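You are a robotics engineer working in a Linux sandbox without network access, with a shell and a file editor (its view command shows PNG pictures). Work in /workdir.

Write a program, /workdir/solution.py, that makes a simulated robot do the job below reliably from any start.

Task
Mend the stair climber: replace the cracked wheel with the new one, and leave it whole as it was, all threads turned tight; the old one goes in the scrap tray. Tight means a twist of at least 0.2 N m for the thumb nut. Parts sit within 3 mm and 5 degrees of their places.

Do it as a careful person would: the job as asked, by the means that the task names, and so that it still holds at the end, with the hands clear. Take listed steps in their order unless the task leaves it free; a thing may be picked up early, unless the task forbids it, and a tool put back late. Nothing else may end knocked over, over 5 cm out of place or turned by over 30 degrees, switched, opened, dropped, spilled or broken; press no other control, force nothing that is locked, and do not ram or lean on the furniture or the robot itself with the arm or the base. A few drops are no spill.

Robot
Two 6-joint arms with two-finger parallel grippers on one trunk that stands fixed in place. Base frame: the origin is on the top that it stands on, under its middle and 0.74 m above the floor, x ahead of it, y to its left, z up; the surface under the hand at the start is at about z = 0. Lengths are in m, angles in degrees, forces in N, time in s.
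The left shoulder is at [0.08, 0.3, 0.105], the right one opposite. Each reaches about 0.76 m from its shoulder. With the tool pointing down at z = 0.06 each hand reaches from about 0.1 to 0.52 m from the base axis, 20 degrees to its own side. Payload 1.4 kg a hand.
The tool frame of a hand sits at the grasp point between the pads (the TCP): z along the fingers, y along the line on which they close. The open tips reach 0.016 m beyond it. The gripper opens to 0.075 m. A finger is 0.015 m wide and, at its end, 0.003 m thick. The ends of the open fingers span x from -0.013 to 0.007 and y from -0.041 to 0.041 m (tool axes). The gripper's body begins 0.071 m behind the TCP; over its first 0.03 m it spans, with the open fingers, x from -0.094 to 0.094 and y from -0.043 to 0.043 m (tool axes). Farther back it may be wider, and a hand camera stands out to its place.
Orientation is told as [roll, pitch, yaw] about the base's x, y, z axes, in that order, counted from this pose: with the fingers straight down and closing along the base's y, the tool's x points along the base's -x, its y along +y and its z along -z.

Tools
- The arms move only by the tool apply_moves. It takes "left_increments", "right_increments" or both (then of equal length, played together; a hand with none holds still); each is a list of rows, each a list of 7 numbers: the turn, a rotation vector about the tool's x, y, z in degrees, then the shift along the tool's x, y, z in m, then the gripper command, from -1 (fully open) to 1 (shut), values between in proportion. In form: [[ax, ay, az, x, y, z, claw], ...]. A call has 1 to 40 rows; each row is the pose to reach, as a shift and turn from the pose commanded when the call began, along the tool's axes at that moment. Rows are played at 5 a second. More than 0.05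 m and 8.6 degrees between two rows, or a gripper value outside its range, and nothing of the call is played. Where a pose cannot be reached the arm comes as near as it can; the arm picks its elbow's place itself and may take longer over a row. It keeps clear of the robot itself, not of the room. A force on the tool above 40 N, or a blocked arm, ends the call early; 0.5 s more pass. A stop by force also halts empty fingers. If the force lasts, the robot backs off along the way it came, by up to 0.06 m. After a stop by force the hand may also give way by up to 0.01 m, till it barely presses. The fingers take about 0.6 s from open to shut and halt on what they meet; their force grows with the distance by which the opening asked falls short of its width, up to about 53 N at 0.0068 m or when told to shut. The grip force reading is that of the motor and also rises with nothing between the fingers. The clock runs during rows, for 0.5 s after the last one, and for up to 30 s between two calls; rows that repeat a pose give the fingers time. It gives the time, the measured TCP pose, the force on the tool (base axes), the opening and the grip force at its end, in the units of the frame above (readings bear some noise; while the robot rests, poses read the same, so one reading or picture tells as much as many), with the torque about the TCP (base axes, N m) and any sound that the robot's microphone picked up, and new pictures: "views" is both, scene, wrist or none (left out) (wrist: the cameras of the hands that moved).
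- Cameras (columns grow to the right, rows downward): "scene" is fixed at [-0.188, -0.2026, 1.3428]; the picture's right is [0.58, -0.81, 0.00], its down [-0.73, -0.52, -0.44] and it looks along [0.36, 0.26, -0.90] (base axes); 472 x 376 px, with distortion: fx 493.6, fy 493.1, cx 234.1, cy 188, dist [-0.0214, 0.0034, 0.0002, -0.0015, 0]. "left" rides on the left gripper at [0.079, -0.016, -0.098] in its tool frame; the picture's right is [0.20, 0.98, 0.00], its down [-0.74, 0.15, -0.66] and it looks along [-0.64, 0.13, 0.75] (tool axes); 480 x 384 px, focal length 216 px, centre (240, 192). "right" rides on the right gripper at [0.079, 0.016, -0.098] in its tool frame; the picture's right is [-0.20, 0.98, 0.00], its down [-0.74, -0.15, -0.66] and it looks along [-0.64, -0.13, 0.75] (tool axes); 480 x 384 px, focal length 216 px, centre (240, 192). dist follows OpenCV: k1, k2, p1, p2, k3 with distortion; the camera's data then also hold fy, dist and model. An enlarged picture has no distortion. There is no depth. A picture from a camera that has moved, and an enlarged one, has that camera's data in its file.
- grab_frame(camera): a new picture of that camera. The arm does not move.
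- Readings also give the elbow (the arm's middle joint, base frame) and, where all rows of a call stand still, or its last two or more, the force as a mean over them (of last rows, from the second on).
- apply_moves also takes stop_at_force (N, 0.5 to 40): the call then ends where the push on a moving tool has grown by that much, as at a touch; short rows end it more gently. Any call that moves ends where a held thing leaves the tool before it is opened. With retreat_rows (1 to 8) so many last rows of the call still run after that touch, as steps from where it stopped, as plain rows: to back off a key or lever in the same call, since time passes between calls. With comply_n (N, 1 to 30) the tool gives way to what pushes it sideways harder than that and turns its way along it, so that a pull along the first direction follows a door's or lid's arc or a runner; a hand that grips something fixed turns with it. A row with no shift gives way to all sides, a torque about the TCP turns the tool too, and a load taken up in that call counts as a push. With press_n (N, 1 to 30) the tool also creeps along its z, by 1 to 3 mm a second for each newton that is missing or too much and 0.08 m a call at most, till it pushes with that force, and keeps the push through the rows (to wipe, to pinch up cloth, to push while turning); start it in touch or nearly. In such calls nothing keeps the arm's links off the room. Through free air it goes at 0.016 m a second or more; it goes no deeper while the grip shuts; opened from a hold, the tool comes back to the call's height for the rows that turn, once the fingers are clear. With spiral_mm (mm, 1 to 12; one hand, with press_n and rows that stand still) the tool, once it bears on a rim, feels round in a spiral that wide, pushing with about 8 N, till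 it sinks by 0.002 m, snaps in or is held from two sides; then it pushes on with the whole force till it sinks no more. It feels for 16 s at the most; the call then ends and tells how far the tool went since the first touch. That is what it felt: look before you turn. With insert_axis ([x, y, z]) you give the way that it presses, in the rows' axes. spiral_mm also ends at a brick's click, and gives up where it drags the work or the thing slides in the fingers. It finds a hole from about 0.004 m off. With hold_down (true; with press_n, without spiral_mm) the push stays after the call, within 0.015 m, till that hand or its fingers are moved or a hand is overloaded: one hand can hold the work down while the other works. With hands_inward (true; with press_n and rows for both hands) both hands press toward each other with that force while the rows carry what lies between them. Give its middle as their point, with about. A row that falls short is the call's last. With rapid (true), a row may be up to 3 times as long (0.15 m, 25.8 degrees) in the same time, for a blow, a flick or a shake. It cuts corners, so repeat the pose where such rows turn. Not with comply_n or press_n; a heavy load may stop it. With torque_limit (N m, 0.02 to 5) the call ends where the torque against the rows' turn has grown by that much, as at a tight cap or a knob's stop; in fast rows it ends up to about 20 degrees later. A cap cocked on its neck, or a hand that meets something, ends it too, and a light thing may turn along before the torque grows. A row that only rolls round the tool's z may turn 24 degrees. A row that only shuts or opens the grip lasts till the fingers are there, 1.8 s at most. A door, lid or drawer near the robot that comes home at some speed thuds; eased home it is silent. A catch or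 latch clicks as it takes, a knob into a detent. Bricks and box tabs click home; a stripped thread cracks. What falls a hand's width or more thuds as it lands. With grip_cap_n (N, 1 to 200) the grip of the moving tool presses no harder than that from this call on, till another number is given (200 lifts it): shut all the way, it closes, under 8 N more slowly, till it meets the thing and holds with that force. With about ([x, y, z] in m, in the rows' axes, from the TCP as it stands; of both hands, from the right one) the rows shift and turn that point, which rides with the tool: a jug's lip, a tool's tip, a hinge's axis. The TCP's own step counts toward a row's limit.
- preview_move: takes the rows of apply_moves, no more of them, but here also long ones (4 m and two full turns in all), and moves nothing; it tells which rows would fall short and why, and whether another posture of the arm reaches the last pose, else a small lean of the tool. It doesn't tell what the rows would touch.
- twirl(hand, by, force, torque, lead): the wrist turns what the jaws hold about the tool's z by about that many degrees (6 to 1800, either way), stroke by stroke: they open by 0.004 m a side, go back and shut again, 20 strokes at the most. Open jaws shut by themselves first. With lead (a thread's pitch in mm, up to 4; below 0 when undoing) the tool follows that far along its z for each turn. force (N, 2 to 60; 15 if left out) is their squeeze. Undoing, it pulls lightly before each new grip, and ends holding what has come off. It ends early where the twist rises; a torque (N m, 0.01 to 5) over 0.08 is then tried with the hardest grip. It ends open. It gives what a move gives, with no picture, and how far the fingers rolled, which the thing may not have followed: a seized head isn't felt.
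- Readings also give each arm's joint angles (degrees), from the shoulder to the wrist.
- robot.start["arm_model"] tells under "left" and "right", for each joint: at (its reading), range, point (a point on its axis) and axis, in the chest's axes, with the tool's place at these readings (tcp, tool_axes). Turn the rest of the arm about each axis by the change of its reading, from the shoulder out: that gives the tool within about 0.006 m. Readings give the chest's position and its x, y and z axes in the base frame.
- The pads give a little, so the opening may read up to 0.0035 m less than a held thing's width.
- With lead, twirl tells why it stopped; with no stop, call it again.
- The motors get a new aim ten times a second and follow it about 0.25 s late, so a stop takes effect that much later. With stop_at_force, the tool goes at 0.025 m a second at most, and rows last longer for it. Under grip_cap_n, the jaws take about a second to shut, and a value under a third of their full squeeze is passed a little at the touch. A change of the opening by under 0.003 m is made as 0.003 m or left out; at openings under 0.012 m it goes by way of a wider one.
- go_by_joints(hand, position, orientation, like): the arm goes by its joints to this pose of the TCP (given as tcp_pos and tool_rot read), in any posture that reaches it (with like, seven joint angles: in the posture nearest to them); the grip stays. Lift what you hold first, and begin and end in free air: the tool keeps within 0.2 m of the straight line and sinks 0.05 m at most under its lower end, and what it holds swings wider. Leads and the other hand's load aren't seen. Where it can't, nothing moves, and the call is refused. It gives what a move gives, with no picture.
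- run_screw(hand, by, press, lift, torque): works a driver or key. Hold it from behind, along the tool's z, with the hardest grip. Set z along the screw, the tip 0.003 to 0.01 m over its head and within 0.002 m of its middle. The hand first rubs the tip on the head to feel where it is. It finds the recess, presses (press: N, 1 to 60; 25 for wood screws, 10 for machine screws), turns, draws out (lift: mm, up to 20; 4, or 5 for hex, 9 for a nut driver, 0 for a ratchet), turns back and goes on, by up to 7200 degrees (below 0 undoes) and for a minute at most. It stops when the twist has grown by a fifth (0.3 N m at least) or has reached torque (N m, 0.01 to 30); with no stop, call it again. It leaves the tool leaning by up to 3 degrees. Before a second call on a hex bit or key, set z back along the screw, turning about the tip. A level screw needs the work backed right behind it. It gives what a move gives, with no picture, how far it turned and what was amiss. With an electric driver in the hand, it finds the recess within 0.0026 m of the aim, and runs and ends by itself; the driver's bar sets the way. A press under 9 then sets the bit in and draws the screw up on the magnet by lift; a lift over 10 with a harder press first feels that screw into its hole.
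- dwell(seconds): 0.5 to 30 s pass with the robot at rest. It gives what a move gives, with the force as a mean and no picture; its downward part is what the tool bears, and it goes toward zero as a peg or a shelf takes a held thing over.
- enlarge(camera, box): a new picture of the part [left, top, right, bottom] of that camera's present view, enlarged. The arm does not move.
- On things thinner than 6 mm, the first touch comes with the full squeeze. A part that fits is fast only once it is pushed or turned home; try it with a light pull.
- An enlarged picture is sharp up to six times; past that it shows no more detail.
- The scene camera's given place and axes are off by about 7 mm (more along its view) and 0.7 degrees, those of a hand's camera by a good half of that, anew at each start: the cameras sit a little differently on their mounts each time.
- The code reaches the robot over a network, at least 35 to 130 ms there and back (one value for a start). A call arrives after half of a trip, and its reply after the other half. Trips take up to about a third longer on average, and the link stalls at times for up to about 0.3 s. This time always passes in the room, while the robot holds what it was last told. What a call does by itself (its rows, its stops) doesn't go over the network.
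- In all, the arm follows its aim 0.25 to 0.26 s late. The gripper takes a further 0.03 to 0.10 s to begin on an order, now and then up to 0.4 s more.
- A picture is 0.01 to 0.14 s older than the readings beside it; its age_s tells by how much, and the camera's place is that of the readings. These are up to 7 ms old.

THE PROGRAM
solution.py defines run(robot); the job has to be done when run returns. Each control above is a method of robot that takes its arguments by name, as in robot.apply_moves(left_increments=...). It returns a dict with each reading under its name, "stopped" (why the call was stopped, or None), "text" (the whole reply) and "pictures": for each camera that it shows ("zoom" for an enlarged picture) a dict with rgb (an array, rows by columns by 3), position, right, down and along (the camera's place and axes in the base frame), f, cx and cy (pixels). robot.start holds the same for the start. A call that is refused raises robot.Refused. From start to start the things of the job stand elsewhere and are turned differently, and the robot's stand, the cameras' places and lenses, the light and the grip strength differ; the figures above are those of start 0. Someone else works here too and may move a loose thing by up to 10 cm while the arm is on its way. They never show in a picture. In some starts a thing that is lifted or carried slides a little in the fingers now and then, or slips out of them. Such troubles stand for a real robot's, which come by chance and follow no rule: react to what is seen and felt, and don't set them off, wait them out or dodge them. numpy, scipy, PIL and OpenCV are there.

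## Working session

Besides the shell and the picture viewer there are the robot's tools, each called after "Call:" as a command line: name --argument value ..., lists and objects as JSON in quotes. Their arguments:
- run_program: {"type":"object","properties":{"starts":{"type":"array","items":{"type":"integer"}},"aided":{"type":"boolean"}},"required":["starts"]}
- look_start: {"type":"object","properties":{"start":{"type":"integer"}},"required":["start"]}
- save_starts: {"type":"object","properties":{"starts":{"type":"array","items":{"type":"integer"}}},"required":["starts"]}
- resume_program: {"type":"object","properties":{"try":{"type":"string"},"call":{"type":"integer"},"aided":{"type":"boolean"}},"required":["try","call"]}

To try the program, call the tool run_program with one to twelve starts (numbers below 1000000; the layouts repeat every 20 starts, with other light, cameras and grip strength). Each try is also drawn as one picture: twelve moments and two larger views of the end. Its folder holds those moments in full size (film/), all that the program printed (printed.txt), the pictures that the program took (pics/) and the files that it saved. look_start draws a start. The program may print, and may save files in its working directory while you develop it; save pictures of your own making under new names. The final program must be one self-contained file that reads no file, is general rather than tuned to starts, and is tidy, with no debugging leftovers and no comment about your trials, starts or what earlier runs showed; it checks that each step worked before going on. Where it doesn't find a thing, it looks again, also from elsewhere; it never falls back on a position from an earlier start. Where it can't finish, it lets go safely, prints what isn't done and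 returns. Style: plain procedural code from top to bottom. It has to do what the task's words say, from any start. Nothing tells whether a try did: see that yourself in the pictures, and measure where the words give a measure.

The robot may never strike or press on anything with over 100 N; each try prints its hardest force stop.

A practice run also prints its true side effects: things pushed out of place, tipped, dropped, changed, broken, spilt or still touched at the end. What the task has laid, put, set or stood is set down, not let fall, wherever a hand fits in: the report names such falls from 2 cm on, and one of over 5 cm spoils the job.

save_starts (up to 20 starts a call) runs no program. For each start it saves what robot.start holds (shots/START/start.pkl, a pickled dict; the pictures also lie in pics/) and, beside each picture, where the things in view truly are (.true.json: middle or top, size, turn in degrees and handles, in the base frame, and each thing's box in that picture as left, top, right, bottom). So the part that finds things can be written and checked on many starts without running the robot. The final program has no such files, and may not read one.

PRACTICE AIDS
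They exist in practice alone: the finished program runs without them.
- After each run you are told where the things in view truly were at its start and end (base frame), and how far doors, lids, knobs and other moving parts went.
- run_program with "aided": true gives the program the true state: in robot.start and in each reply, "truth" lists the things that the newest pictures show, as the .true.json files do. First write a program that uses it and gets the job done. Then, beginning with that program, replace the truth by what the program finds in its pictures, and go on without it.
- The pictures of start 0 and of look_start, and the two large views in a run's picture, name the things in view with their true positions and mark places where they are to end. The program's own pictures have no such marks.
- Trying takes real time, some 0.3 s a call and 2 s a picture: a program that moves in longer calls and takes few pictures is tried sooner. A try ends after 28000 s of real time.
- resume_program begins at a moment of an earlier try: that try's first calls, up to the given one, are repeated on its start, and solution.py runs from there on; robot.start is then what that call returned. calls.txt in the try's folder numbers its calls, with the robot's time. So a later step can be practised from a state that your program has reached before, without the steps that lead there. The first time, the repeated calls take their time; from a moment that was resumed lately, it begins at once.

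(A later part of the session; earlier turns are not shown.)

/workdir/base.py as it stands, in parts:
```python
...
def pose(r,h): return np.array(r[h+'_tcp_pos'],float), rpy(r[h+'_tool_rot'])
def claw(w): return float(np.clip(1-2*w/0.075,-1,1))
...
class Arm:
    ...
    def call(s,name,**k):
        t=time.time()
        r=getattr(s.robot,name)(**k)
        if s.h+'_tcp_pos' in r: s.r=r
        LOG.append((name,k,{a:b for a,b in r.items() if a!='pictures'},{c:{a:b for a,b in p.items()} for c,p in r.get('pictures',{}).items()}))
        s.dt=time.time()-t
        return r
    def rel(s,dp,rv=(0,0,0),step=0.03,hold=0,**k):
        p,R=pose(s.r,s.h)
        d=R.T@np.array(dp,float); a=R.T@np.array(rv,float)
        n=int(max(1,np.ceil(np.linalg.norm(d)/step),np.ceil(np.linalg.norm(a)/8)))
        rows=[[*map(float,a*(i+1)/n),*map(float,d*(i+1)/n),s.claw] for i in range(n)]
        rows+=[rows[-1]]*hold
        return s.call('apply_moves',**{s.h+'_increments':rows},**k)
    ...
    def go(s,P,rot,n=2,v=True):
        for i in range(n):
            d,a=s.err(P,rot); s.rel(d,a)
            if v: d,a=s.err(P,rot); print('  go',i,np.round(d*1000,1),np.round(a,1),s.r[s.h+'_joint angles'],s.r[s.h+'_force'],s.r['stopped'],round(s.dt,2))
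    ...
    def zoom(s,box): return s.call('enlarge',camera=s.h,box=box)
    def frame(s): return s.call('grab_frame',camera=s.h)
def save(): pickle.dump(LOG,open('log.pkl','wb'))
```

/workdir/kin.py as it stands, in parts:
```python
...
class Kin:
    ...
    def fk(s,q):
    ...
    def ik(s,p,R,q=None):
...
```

```bash
cd /workdir; cat > plot.py <<'E'
import numpy as np,cv2
COL=[(255,0,0),(0,140,0),(0,0,255),(200,0,200),(0,160,160),(160,120,0),(0,0,0)]
def plot(series,title='',size=(400,300),lines=True):
    im=np.full((size[1],size[0],3),255,np.uint8)
    X=np.concatenate([s[0] for s in series]);Y=np.concatenate([s[1] for s in series])
    x0,x1,y0,y1=X.min(),X.max()+1e-9,Y.min(),Y.max()+1e-9
    for i,(x,y) in enumerate(series):
        p=np.c_[30+(np.array(x)-x0)/(x1-x0)*(size[0]-40),size[1]-25-(np.array(y)-y0)/(y1-y0)*(size[1]-50)].astype(np.int32)
        if lines: cv2.polylines(im,[p],False,COL[i%7],1)
        for q in p: cv2.circle(im,tuple(map(int,q)),2,COL[i%7],-1)
    cv2.putText(im,f'{title} x {x0:.2f}..{x1:.2f} y {y0:.2f}..{y1:.2f}',(3,14),0,.42,(0,0,0),1)
    return im
E
cat > t.py <<'E'
import pickle,numpy as np
from base import *; from kin import *; from plot import *
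np.set_printoptions(precision=2,suppress=True,linewidth=200)
rows=[]
for s in (4,9):
    st=pickle.load(open(f'shots/{s}/start.pkl','rb')); k=Kin(st,'right')
    L=pickle.load(open(f'runs/007_start{s}/log.pkl','rb'))
    r1=[];r2=[]
    for j in range(6):
        c=0;C=[];Q=[];T=[]
        for n,kw,r,p in L:
            if kw.get('tag')==j:
                c+=kw['dq'][j]; q=np.array(r['right_joint angles'])[J]
                qq,_=k.ik(*pose(r,'right'),q)
                Jm=k.fk(q)[2]; tau=Jm.T@np.r_[r['right_force'],r['right_moment']]
                C.append(c);Q.append(qq[j] if j<3 else q[j]);T.append(tau[j])
        C,Q,T=map(np.array,(C[:-1],Q[:-1],T[:-1]))
        A=np.polyfit((C-Q)[1:],T[1:],1); e=C-Q
        print(s,j,'Nm/deg',A[0],'lag range',e.max()-e.min(),'tau',T[10:15],T[22:28], 'e',e[10:15]+A[1]/A[0],e[22:28]+A[1]/A[0])
        r1.append(plot([(C,Q)],f'j{j}',(320,260))); r2.append(plot([(C-Q,T)],f'j{j}',(320,260)))
    rows+=[np.hstack(r1),np.hstack(r2)]
cv2.imwrite('tmp/m.png',np.vstack(rows))
E
python3 t.py
```

```text
4 0 Nm/deg -0.36667428072191394 lag range 1.2644146281991517 tau [-0.21  0.29  0.11  0.18  0.38] [-0.05 -0.3  -0.31  0.18 -0.31 -0.14] e [-0.66 -0.29 -0.29 -0.5  -0.64] [0.58 0.56 0.59 0.32 0.33 0.27]
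4 1 Nm/deg -0.014413263222621984 lag range 2.466151143939774 tau [ 0.06 -0.21 -0.21 -0.05 -0.08] [-0.3  -0.13 -0.1  -0.1   0.01  0.09] e [5.77 5.52 5.42 5.25 5.66] [7.22 7.4  7.4  7.6  7.38 7.35]
4 2 Nm/deg -0.7210832899007507 lag range 2.0989474107755797 tau [0.48 0.34 0.49 1.03 0.26] [-0.98 -0.54 -0.67 -0.73 -0.68 -0.89] e [-0.67 -0.73 -0.84 -0.65 -0.8 ] [0.82 0.94 0.97 1.08 1.23 1.13]
4 3 Nm/deg -0.24801695730149537 lag range 2.000000000000014 tau [0.39 0.22 0.15 0.21 0.21] [-0.25  0.06 -0.33 -0.16 -0.27 -0.06] e [-1.03 -0.63 -0.73 -0.83 -0.93] [0.77 0.57 0.87 0.67 0.47 0.47]
4 4 Nm/deg -0.09793690585847689 lag range 1.8000000000000114 tau [ 0.06 -0.06  0.08  0.11  0.25] [-0.17 -0.14 -0.16 -0.06 -0.02  0.09] e [-0.23 -0.13 -0.43 -0.43 -0.43] [0.77 1.07 1.27 0.77 1.07 1.07]
4 5 Nm/deg -0.06935796472452593 lag range 1.7000000000000002 tau [-0.02  0.04  0.06  0.02  0.01] [-0.07 -0.03 -0.09 -0.06 -0.04 -0.08] e [-0.67 -0.47 -0.37 -0.67 -0.57] [0.83 0.73 0.93 0.73 0.63 0.53]
9 0 Nm/deg -0.4023797609005225 lag range 1.1576572487970793 tau [0.26 0.13 0.2  0.07 0.2 ] [-0.31 -0.21  0.   -0.26 -0.01 -0.47] e [-0.36 -0.55 -0.46 -0.46 -0.56] [0.35 0.31 0.29 0.31 0.48 0.4 ]
9 1 Nm/deg -0.0286359489809427 lag range 2.5646029240488364 tau [ 0.29 -0.04  0.1   0.11 -0.13] [ 0.04  0.12 -0.16 -0.13 -0.09 -0.2 ] e [-0.48 -0.67 -0.87 -0.78 -0.63] [0.91 1.12 1.31 1.49 1.7  1.61]
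9 2 Nm/deg -0.6172528809919027 lag range 2.1278563690085974 tau [1.02 0.87 0.79 0.29 0.58] [-0.84 -0.8  -0.58 -0.47 -0.43 -0.65] e [-0.8  -0.5  -0.64 -0.86 -1.  ] [0.7  0.87 0.85 0.95 1.06 0.98]
9 3 Nm/deg -0.1280782988718144 lag range 1.8999999999999915 tau [ 0.27 -0.21  0.3   0.03  0.2 ] [-0.05 -0.07  0.05 -0.04  0.17  0.21] e [-0.87 -1.07 -1.37 -0.97 -1.27] [0.53 0.13 0.43 0.43 0.13 0.03]
9 4 Nm/deg -0.05639275423899304 lag range 1.8999999999999915 tau [0.1  0.   0.08 0.13 0.04] [-0.15  0.09 -0.05 -0.11 -0.04 -0.  ] e [-0.44 -0.44  0.06 -0.24 -0.24] [1.16 0.96 0.86 1.16 1.16 1.06]
9 5 Nm/deg -0.07150857968088165 lag range 1.7000000000000002 tau [ 0.03  0.06  0.03 -0.03  0.01] [-0.1  -0.04 -0.04 -0.03 -0.03 -0.06] e [-0.52 -0.32 -0.62 -0.32 -0.62] [0.78 0.58 0.88 0.78 0.58 0.58]
```

View /workdir/tmp/m.png

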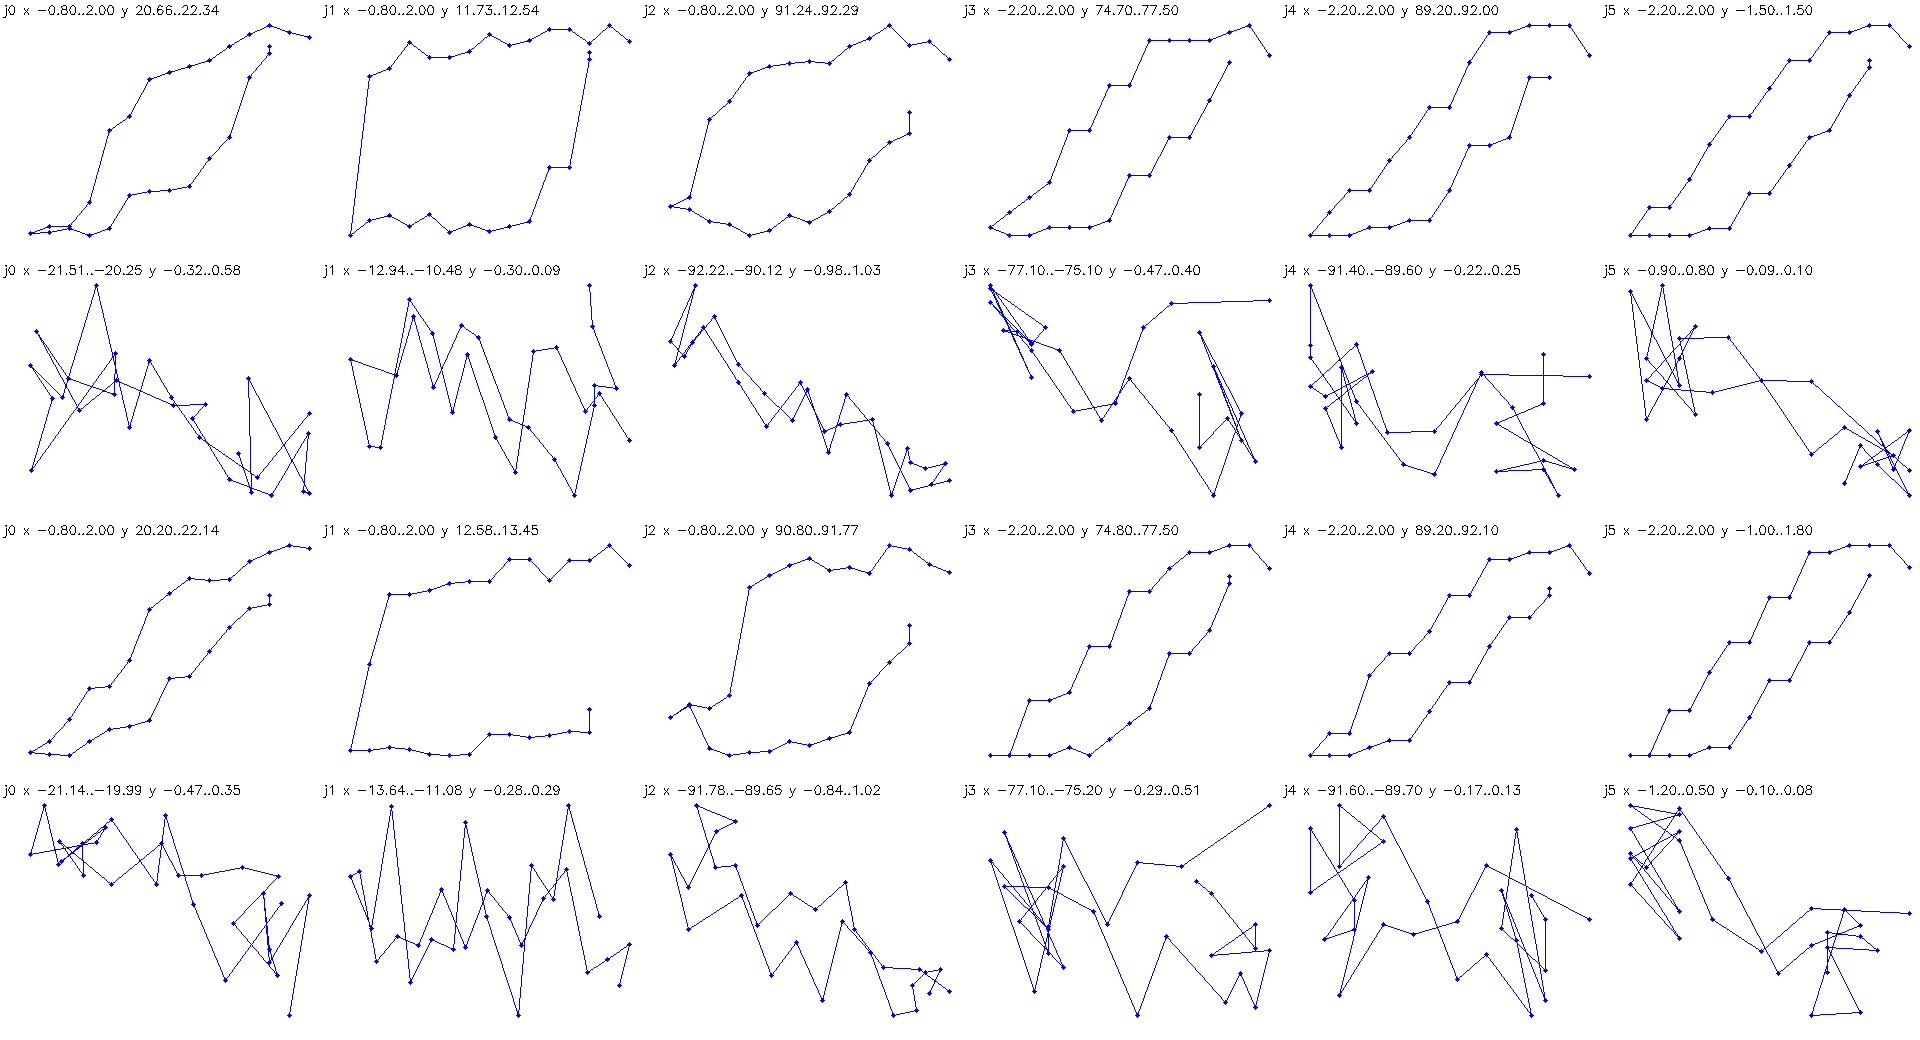

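```bash
cd /workdir; cat base.py kin.py > solution.py; cat >> solution.py <<'E'
B=np.array([.55,1.15,1.0,.9,.8,.75])
def run(robot):
    np.set_printoptions(precision=2,suppress=True,linewidth=200)
    h='right'
    a=Arm(robot,h); k=Kin(robot.start,h)
    a.go([0.33,-0.2,0.12],[0,0,20],2,0)
    q0=np.array(a.r[h+'_joint angles'])[J]; qc=q0.copy()
    def play(Q):
        nonlocal qc
        p0,R0_,_=k.fk(qc); rows=[]
        for q in Q:
            p1,R1,_=k.fk(q)
            rows.append([*map(float,Rot.from_matrix(R0_.T@R1).as_rotvec(degrees=True)),*map(float,R0_.T@(p1-p0)),-1.])
        t=a.r['time_s']
        a.call('apply_moves',**{h+'_increments':rows}); qc=Q[-1].copy()
        q=np.array(a.r[h+'_joint angles'])[J]
        return q-qc,(np.array(a.r[h+'_tcp_pos'])-k.fk(qc)[0])*1000,round(a.r['time_s']-t,1)
    S=B*np.array([1,1,-1,1,1,1])
    for amp in (1.0,1.4,1.8,2.2):
        for pre in (1,-1):
            for end in (1,-1):
                play([q0+pre*2.5*S,q0+pre*2.5*S,q0])
                print('const',amp,pre,end,*play([q0+end*amp*S*(-1)**(i+1) for i in range(10)]+[q0]))
    rng=np.random.default_rng(0)
    for hi,lo,n in ((2.0,0.8,12),(2.0,0.8,24),(1.6,1.0,12)):
        for t in range(6):
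            q=q0+rng.normal(size=6)*1.0
            play([q+rng.normal(size=6)*1.0])
            print('decay',hi,lo,n,*play([q+A*S*(-1)**i for i,A in enumerate(np.linspace(hi,lo,n))]+[q]))
    for t in range(8):
        q=q0+rng.normal(size=6)*1.0
        play([q+rng.normal(size=6)*1.0])
        print('oneway',*play([q-2*S,q-2*S,q-S,q,q+.5*S,q+S,q+S,q+S,q]))
    save()
E
```

```text
(no output)
```

Call:
run_program --starts '[24]'

```text
start 24: the program crashed; ended at 158 s after 73 calls; force stops 0; side effects: none; picture: runs/008_start24/film.png
truly, at the start (base frame, m): wheel middle [0.275, -0.266, 0.02], turned 58.0 degrees; wheel middle [0.389, -0.09, 0.045], turned -90.0 degrees; wheel middle [0.308, -0.043, 0.045], turned -90.0 degrees; star plate middle [0.348, -0.09, 0.08], turned -90.0 degrees; thumb nut middle [0.389, -0.09, 0.078], turned -90.0 degrees; thumb nut middle [0.308, -0.043, 0.078], turned -90.0 degrees; thumb nut middle [0.308, -0.137, 0.078], turned -90.0 degrees; cracked wheel middle [0.308, -0.137, 0.045], turned -90.0 degrees; scrap tray top [0.33, -0.425, 0.004], turned -90.0 degrees; scrap tray middle [0.33, -0.425, 0.018], turned -90.0 degrees; stock carton middle [0.475, 0.475, 0.025], turned -91.0 degrees; stock carton middle [0.285, 0.475, 0.025], turned -89.0 degrees; leaflet middle [0.59, -0.049, 0.133], turned -76.0 degrees; stock carton middle [0.665, 0.475, 0.025], turned -89.0 degrees; stock carton middle [0.475, -0.655, 0.025], turned -89.0 degrees; stock carton middle [0.285, -0.655, 0.025], turned -91.0 degrees
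truly, at the end (base frame, m): wheel middle [0.275, -0.266, 0.02], turned 58.0 degrees; wheel middle [0.389, -0.09, 0.045], turned -90.0 degrees; wheel middle [0.308, -0.043, 0.045], turned -90.0 degrees; star plate middle [0.348, -0.09, 0.08], turned -90.0 degrees; thumb nut middle [0.389, -0.09, 0.078], turned -90.0 degrees; thumb nut middle [0.308, -0.043, 0.078], turned -90.0 degrees; thumb nut middle [0.308, -0.137, 0.078], turned -90.0 degrees; cracked wheel middle [0.308, -0.137, 0.045], turned -90.0 degrees; scrap tray top [0.33, -0.425, 0.004], turned -90.0 degrees; stock carton middle [0.475, 0.475, 0.025], turned -91.0 degrees; stock carton middle [0.285, 0.475, 0.025], turned -89.0 degrees; scrap tray middle [0.33, -0.425, 0.018], turned -90.0 degrees; leaflet middle [0.59, -0.049, 0.133], turned -76.0 degrees; stock carton middle [0.665, 0.475, 0.025], turned -89.0 degrees
 0.6 -0.5] [-0.54  0.8  -0.11] 2.8
const 2.2 -1 1 [ 0.6 -0.9  0.7 -0.7  0.9 -0.4] [-0.14  0.1   1.19] 2.8
const 2.2 -1 -1 [ 0.5 -1.2  1.3 -1.1  0.6 -0.5] [-1.24  0.3  -0.21] 2.8
decay 2.0 0.8 12 [ 0.77 -0.77  0.66 -1.    0.84 -0.36] [1.21 1.91 0.51] 3.3
decay 2.0 0.8 12 [ 0.83 -0.48  0.45 -0.57  0.64 -0.28] [-0.34  2.21  0.37] 3.2
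decay 2.0 0.8 12 [ 0.4  -0.79  0.44 -0.58  0.76 -0.32] [ 0.46 -0.2   2.2 ] 3.3
decay 2.0 0.8 12 [ 0.65 -0.57  0.52 -0.89  0.86 -0.21] [0.77 0.79 0.19] 3.2
decay 2.0 0.8 12 [ 0.4  -0.72  0.64 -0.49  0.5  -0.36] [-0.74  0.15  0.82] 3.2
decay 2.0 0.8 12 [ 0.74 -0.63  0.66 -1.    0.67 -0.14] [ 0.98  1.66 -0.31] 3.3
decay 2.0 0.8 24 [ 0.6  -0.48  0.68 -0.78  0.76 -0.64] [ 0.05  0.09 -0.67] 5.6
decay 2.0 0.8 24 [ 0.68 -0.33  0.42 -0.89  0.85 -0.29] [ 1.81  1.48 -0.65] 5.6
decay 2.0 0.8 24 [ 0.54 -1.31  0.94 -1.    0.6  -0.29] [-0.83  0.51  2.2 ] 5.6
decay 2.0 0.8 24 [ 0.75 -1.19  0.88 -0.71  0.78 -0.3 ] [-1.48  0.77  1.6 ] 5.6
decay 2.0 0.8 24 [ 0.41 -0.84  0.52 -0.87  0.54 -0.33] [0.85 0.57 1.4 ] 5.6
decay 2.0 0.8 24 [ 0.44 -0.52  0.61 -0.64  0.7  -0.35] [ 0.01 -0.19 -0.5 ] 5.6
decay 1.6 1.0 12 [ 0.48 -0.54  0.6  -0.69  0.9  -0.68] [ 0.1  -0.69 -0.2 ] 3.3
decay 1.6 1.0 12 [ 0.5  -0.79  1.19 -0.6   0.49 -0.8 ] [-2.62 -0.34 -1.06] 3.2
decay 1.6 1.0 12 [ 0.65 -0.92  0.43 -0.55  0.58 -0.57] [0.26 1.11 2.42] 3.2
decay 1.6 1.0 12 [ 0.7  -0.46  0.79 -0.6   0.54 -0.62] [-0.92  1.   -1.09] 3.2
decay 1.6 1.0 12 [ 0.41 -0.85  0.48 -1.04  0.58 -0.11] [2.03 0.84 1.69] 3.2
decay 1.6 1.0 12 [ 0.59 -0.32  0.34 -0.51  0.57 -0.38] [-0.05  1.26 -0.18] 3.3
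oneway [ 0.61 -0.94  0.57 -0.67  0.78 -0.28] [-0.22  0.34  1.52] 2.4
Traceback (most recent call last):
  File "solution.py", line 97, in run
    play([q+rng.normal(size=6)*1.0])
    ~~~~^^^^^^^^^^^^^^^^^^^^^^^^^^^^
  File "solution.py", line 80, in play
    a.call('apply_moves',**{h+'_increments':rows}); qc=Q[-1].copy()
    ~~~~~~^^^^^^^^^^^^^^^^^^^^^^^^^^^^^^^^^^^^^^^^
  File "solution.py", line 14, in call
    r=getattr(s.robot,name)(**k)
Refused: row 1 steps farther than a row can; nothing moved
```

```bash
cd /workdir; head -16 runs/008_start24/printed.txt
```

```text
const 1.0 1 1 [ 0.8 -0.5  0.4 -0.4  1.  -0.2] [-0.14  0.7   0.59] 2.8
const 1.0 1 -1 [ 0.7 -0.3  0.3 -0.4  0.9 -0.2] [ 0.46  0.9  -0.11] 2.8
const 1.0 -1 1 [ 0.4 -1.3  1.  -1.   0.6 -0.7] [-0.14 -0.3   2.09] 2.8
const 1.0 -1 -1 [ 0.4 -1.6  1.1 -1.2  0.4 -0.8] [-0.34 -0.2   2.39] 2.8
const 1.4 1 1 [ 0.8 -0.7  0.8 -0.7  1.  -0.2] [-0.84  0.5  -0.01] 2.8
const 1.4 1 -1 [ 0.9 -0.5  0.6 -0.7  1.  -0.2] [-0.24  1.5  -0.51] 2.9
const 1.4 -1 1 [ 0.5 -1.4  1.  -0.9  0.6 -0.5] [-0.64 -0.2   2.09] 2.8
const 1.4 -1 -1 [ 0.5 -1.2  1.  -1.   0.6 -0.6] [0.06 0.2  1.69] 2.8
const 1.8 1 1 [ 0.7 -1.   0.9 -0.7  0.9 -0.3] [-1.14  0.4   0.99] 2.9
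const 1.8 1 -1 [ 0.7 -0.7  0.7 -0.7  0.8 -0.4] [-0.44  0.8  -0.01] 2.8
const 1.8 -1 1 [ 0.5 -0.9  0.6 -0.7  0.7 -0.4] [-0.14  0.2   1.69] 2.9
const 1.8 -1 -1 [ 0.6 -1.   0.7 -1.   0.7 -0.5] [0.76 0.8  1.39] 2.8
const 2.2 1 1 [ 0.7 -0.7  0.5 -0.6  1.  -0.2] [0.26 0.5  1.19] 2.9
const 2.2 1 -1 [ 0.6 -0.9  1.  -1.   0.6 -0.5] [-0.54  0.8  -0.11] 2.8
const 2.2 -1 1 [ 0.6 -0.9  0.7 -0.7  0.9 -0.4] [-0.14  0.1   1.19] 2.8
const 2.2 -1 -1 [ 0.5 -1.2  1.3 -1.1  0.6 -0.5] [-1.24  0.3  -0.21] 2.8
```

```bash
cd /workdir; cat base.py kin.py > solution.py; cat >> solution.py <<'E'
B=np.array([.4,.9,.8,.65,.6,.55])
def run(robot):
    np.set_printoptions(precision=2,suppress=True,linewidth=200)
    h='right'
    a=Arm(robot,h); k=Kin(robot.start,h)
    a.go([0.33,-0.2,0.12],[0,0,20],2,0)
    q0=np.array(a.r[h+'_joint angles'])[J]; qc=q0.copy()
    def play(Q):
        nonlocal qc
        p0,R0_,_=k.fk(qc); rows=[]
        for q in Q:
            p1,R1,_=k.fk(q)
            rows.append([*map(float,Rot.from_matrix(R0_.T@R1).as_rotvec(degrees=True)),*map(float,R0_.T@(p1-p0)),-1.])
        t=a.r['time_s']
        a.call('apply_moves',**{h+'_increments':rows}); qc=Q[-1].copy()
        q=np.array(a.r[h+'_joint angles'])[J]
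        return np.r_[q-qc,(np.array(a.r[h+'_tcp_pos'])-k.fk(qc)[0])*1000,round(a.r['time_s']-t,1)]
    s=np.array([1,1,1,-1,1,1]); S=B*s
    rng=np.random.default_rng(0)
    for name,back,n1,n2,n3 in (('a',.7,3,1,3),('b',.7,3,1,6),('c',1.2,3,3,4),('d',.5,3,1,2),('e',1.2,3,6,4)):
        o=[]
        for t in range(8):
            q=q0+rng.normal(size=6)*.5
            play([q+rng.normal(size=6)*.5]*2)
            lo=q-S-back*s; hi=q+S
            o.append(play([lo]*n1+[lo+(hi-lo)*(i+1)/n2 for i in range(n2)]+[hi]*n3+[q]))
        o=np.array(o); print(name,'mean',o.mean(0),'\n   std',o.std(0))
        p=np.array(a.r[h+'_tcp_pos']); a.call('dwell',seconds=5); print('   creep',(a.r[h+'_tcp_pos']-p)*1000)
    save()
E
```

```text
(no output)
```

Call:
run_program --starts '[24]'

```text
start 24: the program ran to its end; ended at 179 s after 87 calls; force stops 0; side effects: none; picture: runs/009_start24/film.png
truly, at the start (base frame, m): wheel middle [0.275, -0.266, 0.02], turned 58.0 degrees; wheel middle [0.389, -0.09, 0.045], turned -90.0 degrees; wheel middle [0.308, -0.043, 0.045], turned -90.0 degrees; star plate middle [0.348, -0.09, 0.08], turned -90.0 degrees; thumb nut middle [0.389, -0.09, 0.078], turned -90.0 degrees; thumb nut middle [0.308, -0.043, 0.078], turned -90.0 degrees; thumb nut middle [0.308, -0.137, 0.078], turned -90.0 degrees; cracked wheel middle [0.308, -0.137, 0.045], turned -90.0 degrees; scrap tray top [0.33, -0.425, 0.004], turned -90.0 degrees; scrap tray middle [0.33, -0.425, 0.018], turned -90.0 degrees; stock carton middle [0.475, 0.475, 0.025], turned -91.0 degrees; stock carton middle [0.285, 0.475, 0.025], turned -89.0 degrees; leaflet middle [0.59, -0.049, 0.133], turned -76.0 degrees; stock carton middle [0.665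, 0.475, 0.025], turned -89.0 degrees; stock carton middle [0.475, -0.655, 0.025], turned -89.0 degrees; stock carton middle [0.285, -0.655, 0.025], turned -91.0 degrees
truly, at the end (base frame, m): wheel middle [0.275, -0.266, 0.02], turned 58.0 degrees; wheel middle [0.389, -0.09, 0.045], turned -90.0 degrees; wheel middle [0.308, -0.043, 0.045], turned -90.0 degrees; star plate middle [0.348, -0.09, 0.08], turned -90.0 degrees; thumb nut middle [0.389, -0.09, 0.078], turned -90.0 degrees; thumb nut middle [0.308, -0.043, 0.078], turned -90.0 degrees; thumb nut middle [0.308, -0.137, 0.078], turned -90.0 degrees; cracked wheel middle [0.308, -0.137, 0.045], turned -90.0 degrees; scrap tray top [0.33, -0.425, 0.004], turned -90.0 degrees; stock carton middle [0.475, 0.475, 0.025], turned -91.0 degrees; stock carton middle [0.285, 0.475, 0.025], turned -89.0 degrees; scrap tray middle [0.33, -0.425, 0.018], turned -90.0 degrees; leaflet middle [0.59, -0.049, 0.133], turned -76.0 degrees; stock carton middle [0.665, 0.475, 0.025], turned -89.0 degrees
a mean [ 0.35 -1.42  0.94 -0.93  0.73 -0.61  0.   -0.96  2.58  2.24] 
   std [0.1  0.2  0.25 0.11 0.09 0.11 0.63 0.53 0.51 0.05]
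   creep [0.2 0.4 0.2]
b mean [ 0.32 -1.49  0.97 -0.92  0.69 -0.57 -0.17 -0.99  2.94  2.82] 
   std [0.04 0.1  0.2  0.2  0.14 0.14 0.46 0.26 0.47 0.04]
   creep [-0.1  0.2  0. ]
c mean [ 0.31 -1.29  0.83 -0.83  0.72 -0.65 -0.01 -1.14  2.49  2.81] 
   std [0.07 0.08 0.16 0.11 0.14 0.16 0.51 0.18 0.51 0.03]
   creep [ 0.1 -0.1  0.1]
d mean [ 0.38 -1.53  0.92 -0.88  0.68 -0.67 -0.23 -0.82  3.23  2.04] 
   std [0.07 0.16 0.22 0.14 0.05 0.14 0.38 0.35 0.39 0.05]
   creep [ 0.1 -0.2  0.1]
e mean [ 0.24 -1.49  1.01 -0.98  0.68 -0.63 -0.04 -1.36  2.61  3.45] 
   std [0.07 0.13 0.11 0.12 0.09 0.13 0.38 0.21 0.39 0.09]
   creep [-0.1  0.3  0. ]
```

```bash
cd /workdir; cat base.py kin.py > solution.py; cat >> solution.py <<'E'
def run(robot):
    for h,y in (('right',-0.27),('left',0.25)):
        a=Arm(robot,h)
        a.go([0.17,y*0.3,0.10],[0,0,70 if h=='right' else -70],2,0)
        for w in (0.075,0.05,0.028,0.012):
            a.claw=claw(w); a.rel([0,0,0],hold=5); a.frame()
            a.zoom([160,140,320,268])
            if w==0.028: a.zoom([200,140,280,204])
        a.claw=-1
        a.go([0.35,y,0.13],[0,0,0],1,0)
    save()
E
```

```text
(no output)
```

Call:
run_program --starts '[4]'

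```text
start 4: the program ran to its end; ended at 28 s after 32 calls; force stops 0; side effects: none; picture: runs/010_start4/film.png
truly, at the start (base frame, m): wheel middle [0.275, -0.266, 0.02], turned 58.0 degrees; wheel middle [0.389, -0.09, 0.045], turned -90.0 degrees; wheel middle [0.308, -0.043, 0.045], turned -90.0 degrees; star plate middle [0.348, -0.09, 0.08], turned -90.0 degrees; thumb nut middle [0.389, -0.09, 0.078], turned -90.0 degrees; thumb nut middle [0.308, -0.043, 0.078], turned -90.0 degrees; thumb nut middle [0.308, -0.137, 0.078], turned -90.0 degrees; cracked wheel middle [0.308, -0.137, 0.045], turned -90.0 degrees; scrap tray top [0.33, -0.425, 0.004], turned -90.0 degrees; scrap tray middle [0.33, -0.425, 0.018], turned -90.0 degrees; stock carton middle [0.475, 0.475, 0.025], turned -91.0 degrees; stock carton middle [0.285, 0.475, 0.025], turned -89.0 degrees; leaflet middle [0.59, -0.049, 0.133], turned -76.0 degrees; stock carton middle [0.665, 0.475, 0.025], turned -89.0 degrees; stock carton middle [0.475, -0.655, 0.025], turned -89.0 degrees; stock carton middle [0.285, -0.655, 0.025], turned -91.0 degrees
truly, at the end (base frame, m): wheel middle [0.275, -0.266, 0.02], turned 58.0 degrees; wheel middle [0.389, -0.09, 0.045], turned -90.0 degrees; wheel middle [0.308, -0.043, 0.045], turned -90.0 degrees; star plate middle [0.348, -0.09, 0.08], turned -90.0 degrees; thumb nut middle [0.389, -0.09, 0.078], turned -90.0 degrees; thumb nut middle [0.308, -0.043, 0.078], turned -90.0 degrees; thumb nut middle [0.308, -0.137, 0.078], turned -90.0 degrees; cracked wheel middle [0.308, -0.137, 0.045], turned -90.0 degrees; scrap tray top [0.33, -0.425, 0.004], turned -90.0 degrees; scrap tray middle [0.33, -0.425, 0.018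], turned -90.0 degrees; leaflet middle [0.59, -0.049, 0.133], turned -76.0 degrees; stock carton middle [0.285, -0.655, 0.025], turned -91.0 degrees; stock carton middle [0.475, -0.655, 0.025], turned -89.0 degrees
```

```bash
cd /workdir; cat > t.py <<'E'
from ba import *
L=pickle.load(open('runs/010_start4/log.pkl','rb'))
ims=[]
for n,kw,r,p in L:
    if 'right_width' in r: last=r
    for c,v in p.items():
        print(c,kw,last['right_width'],last['left_width'])
        im=(255*(v['rgb']/255.)**.6).astype(np.uint8)
        for k in range(0,480,40): im[::8,k]=(255,0,0); 
        for k in range(0,384,40): im[k,::8]=(255,0,0)
        ims.append(im)
a=[ims[i] for i in (0,2,4,7,1,3,5,6,9,10,14,15)]
cv2.imwrite('tmp/m.png',np.vstack([np.hstack(a[i:i+4]) for i in (0,4,8)])[:,:,::-1])
E
python3 t.py | head -9
```

```text
right {'camera': 'right'} 0.075 0.075
zoom {'camera': 'right', 'box': [160, 140, 320, 268]} 0.075 0.075
right {'camera': 'right'} 0.0501 0.075
zoom {'camera': 'right', 'box': [160, 140, 320, 268]} 0.0501 0.075
right {'camera': 'right'} 0.0279 0.075
zoom {'camera': 'right', 'box': [160, 140, 320, 268]} 0.0279 0.075
zoom {'camera': 'right', 'box': [200, 140, 280, 204]} 0.0279 0.075
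right {'camera': 'right'} 0.012 0.075
zoom {'camera': 'right', 'box': [160, 140, 320, 268]} 0.012 0.075
```

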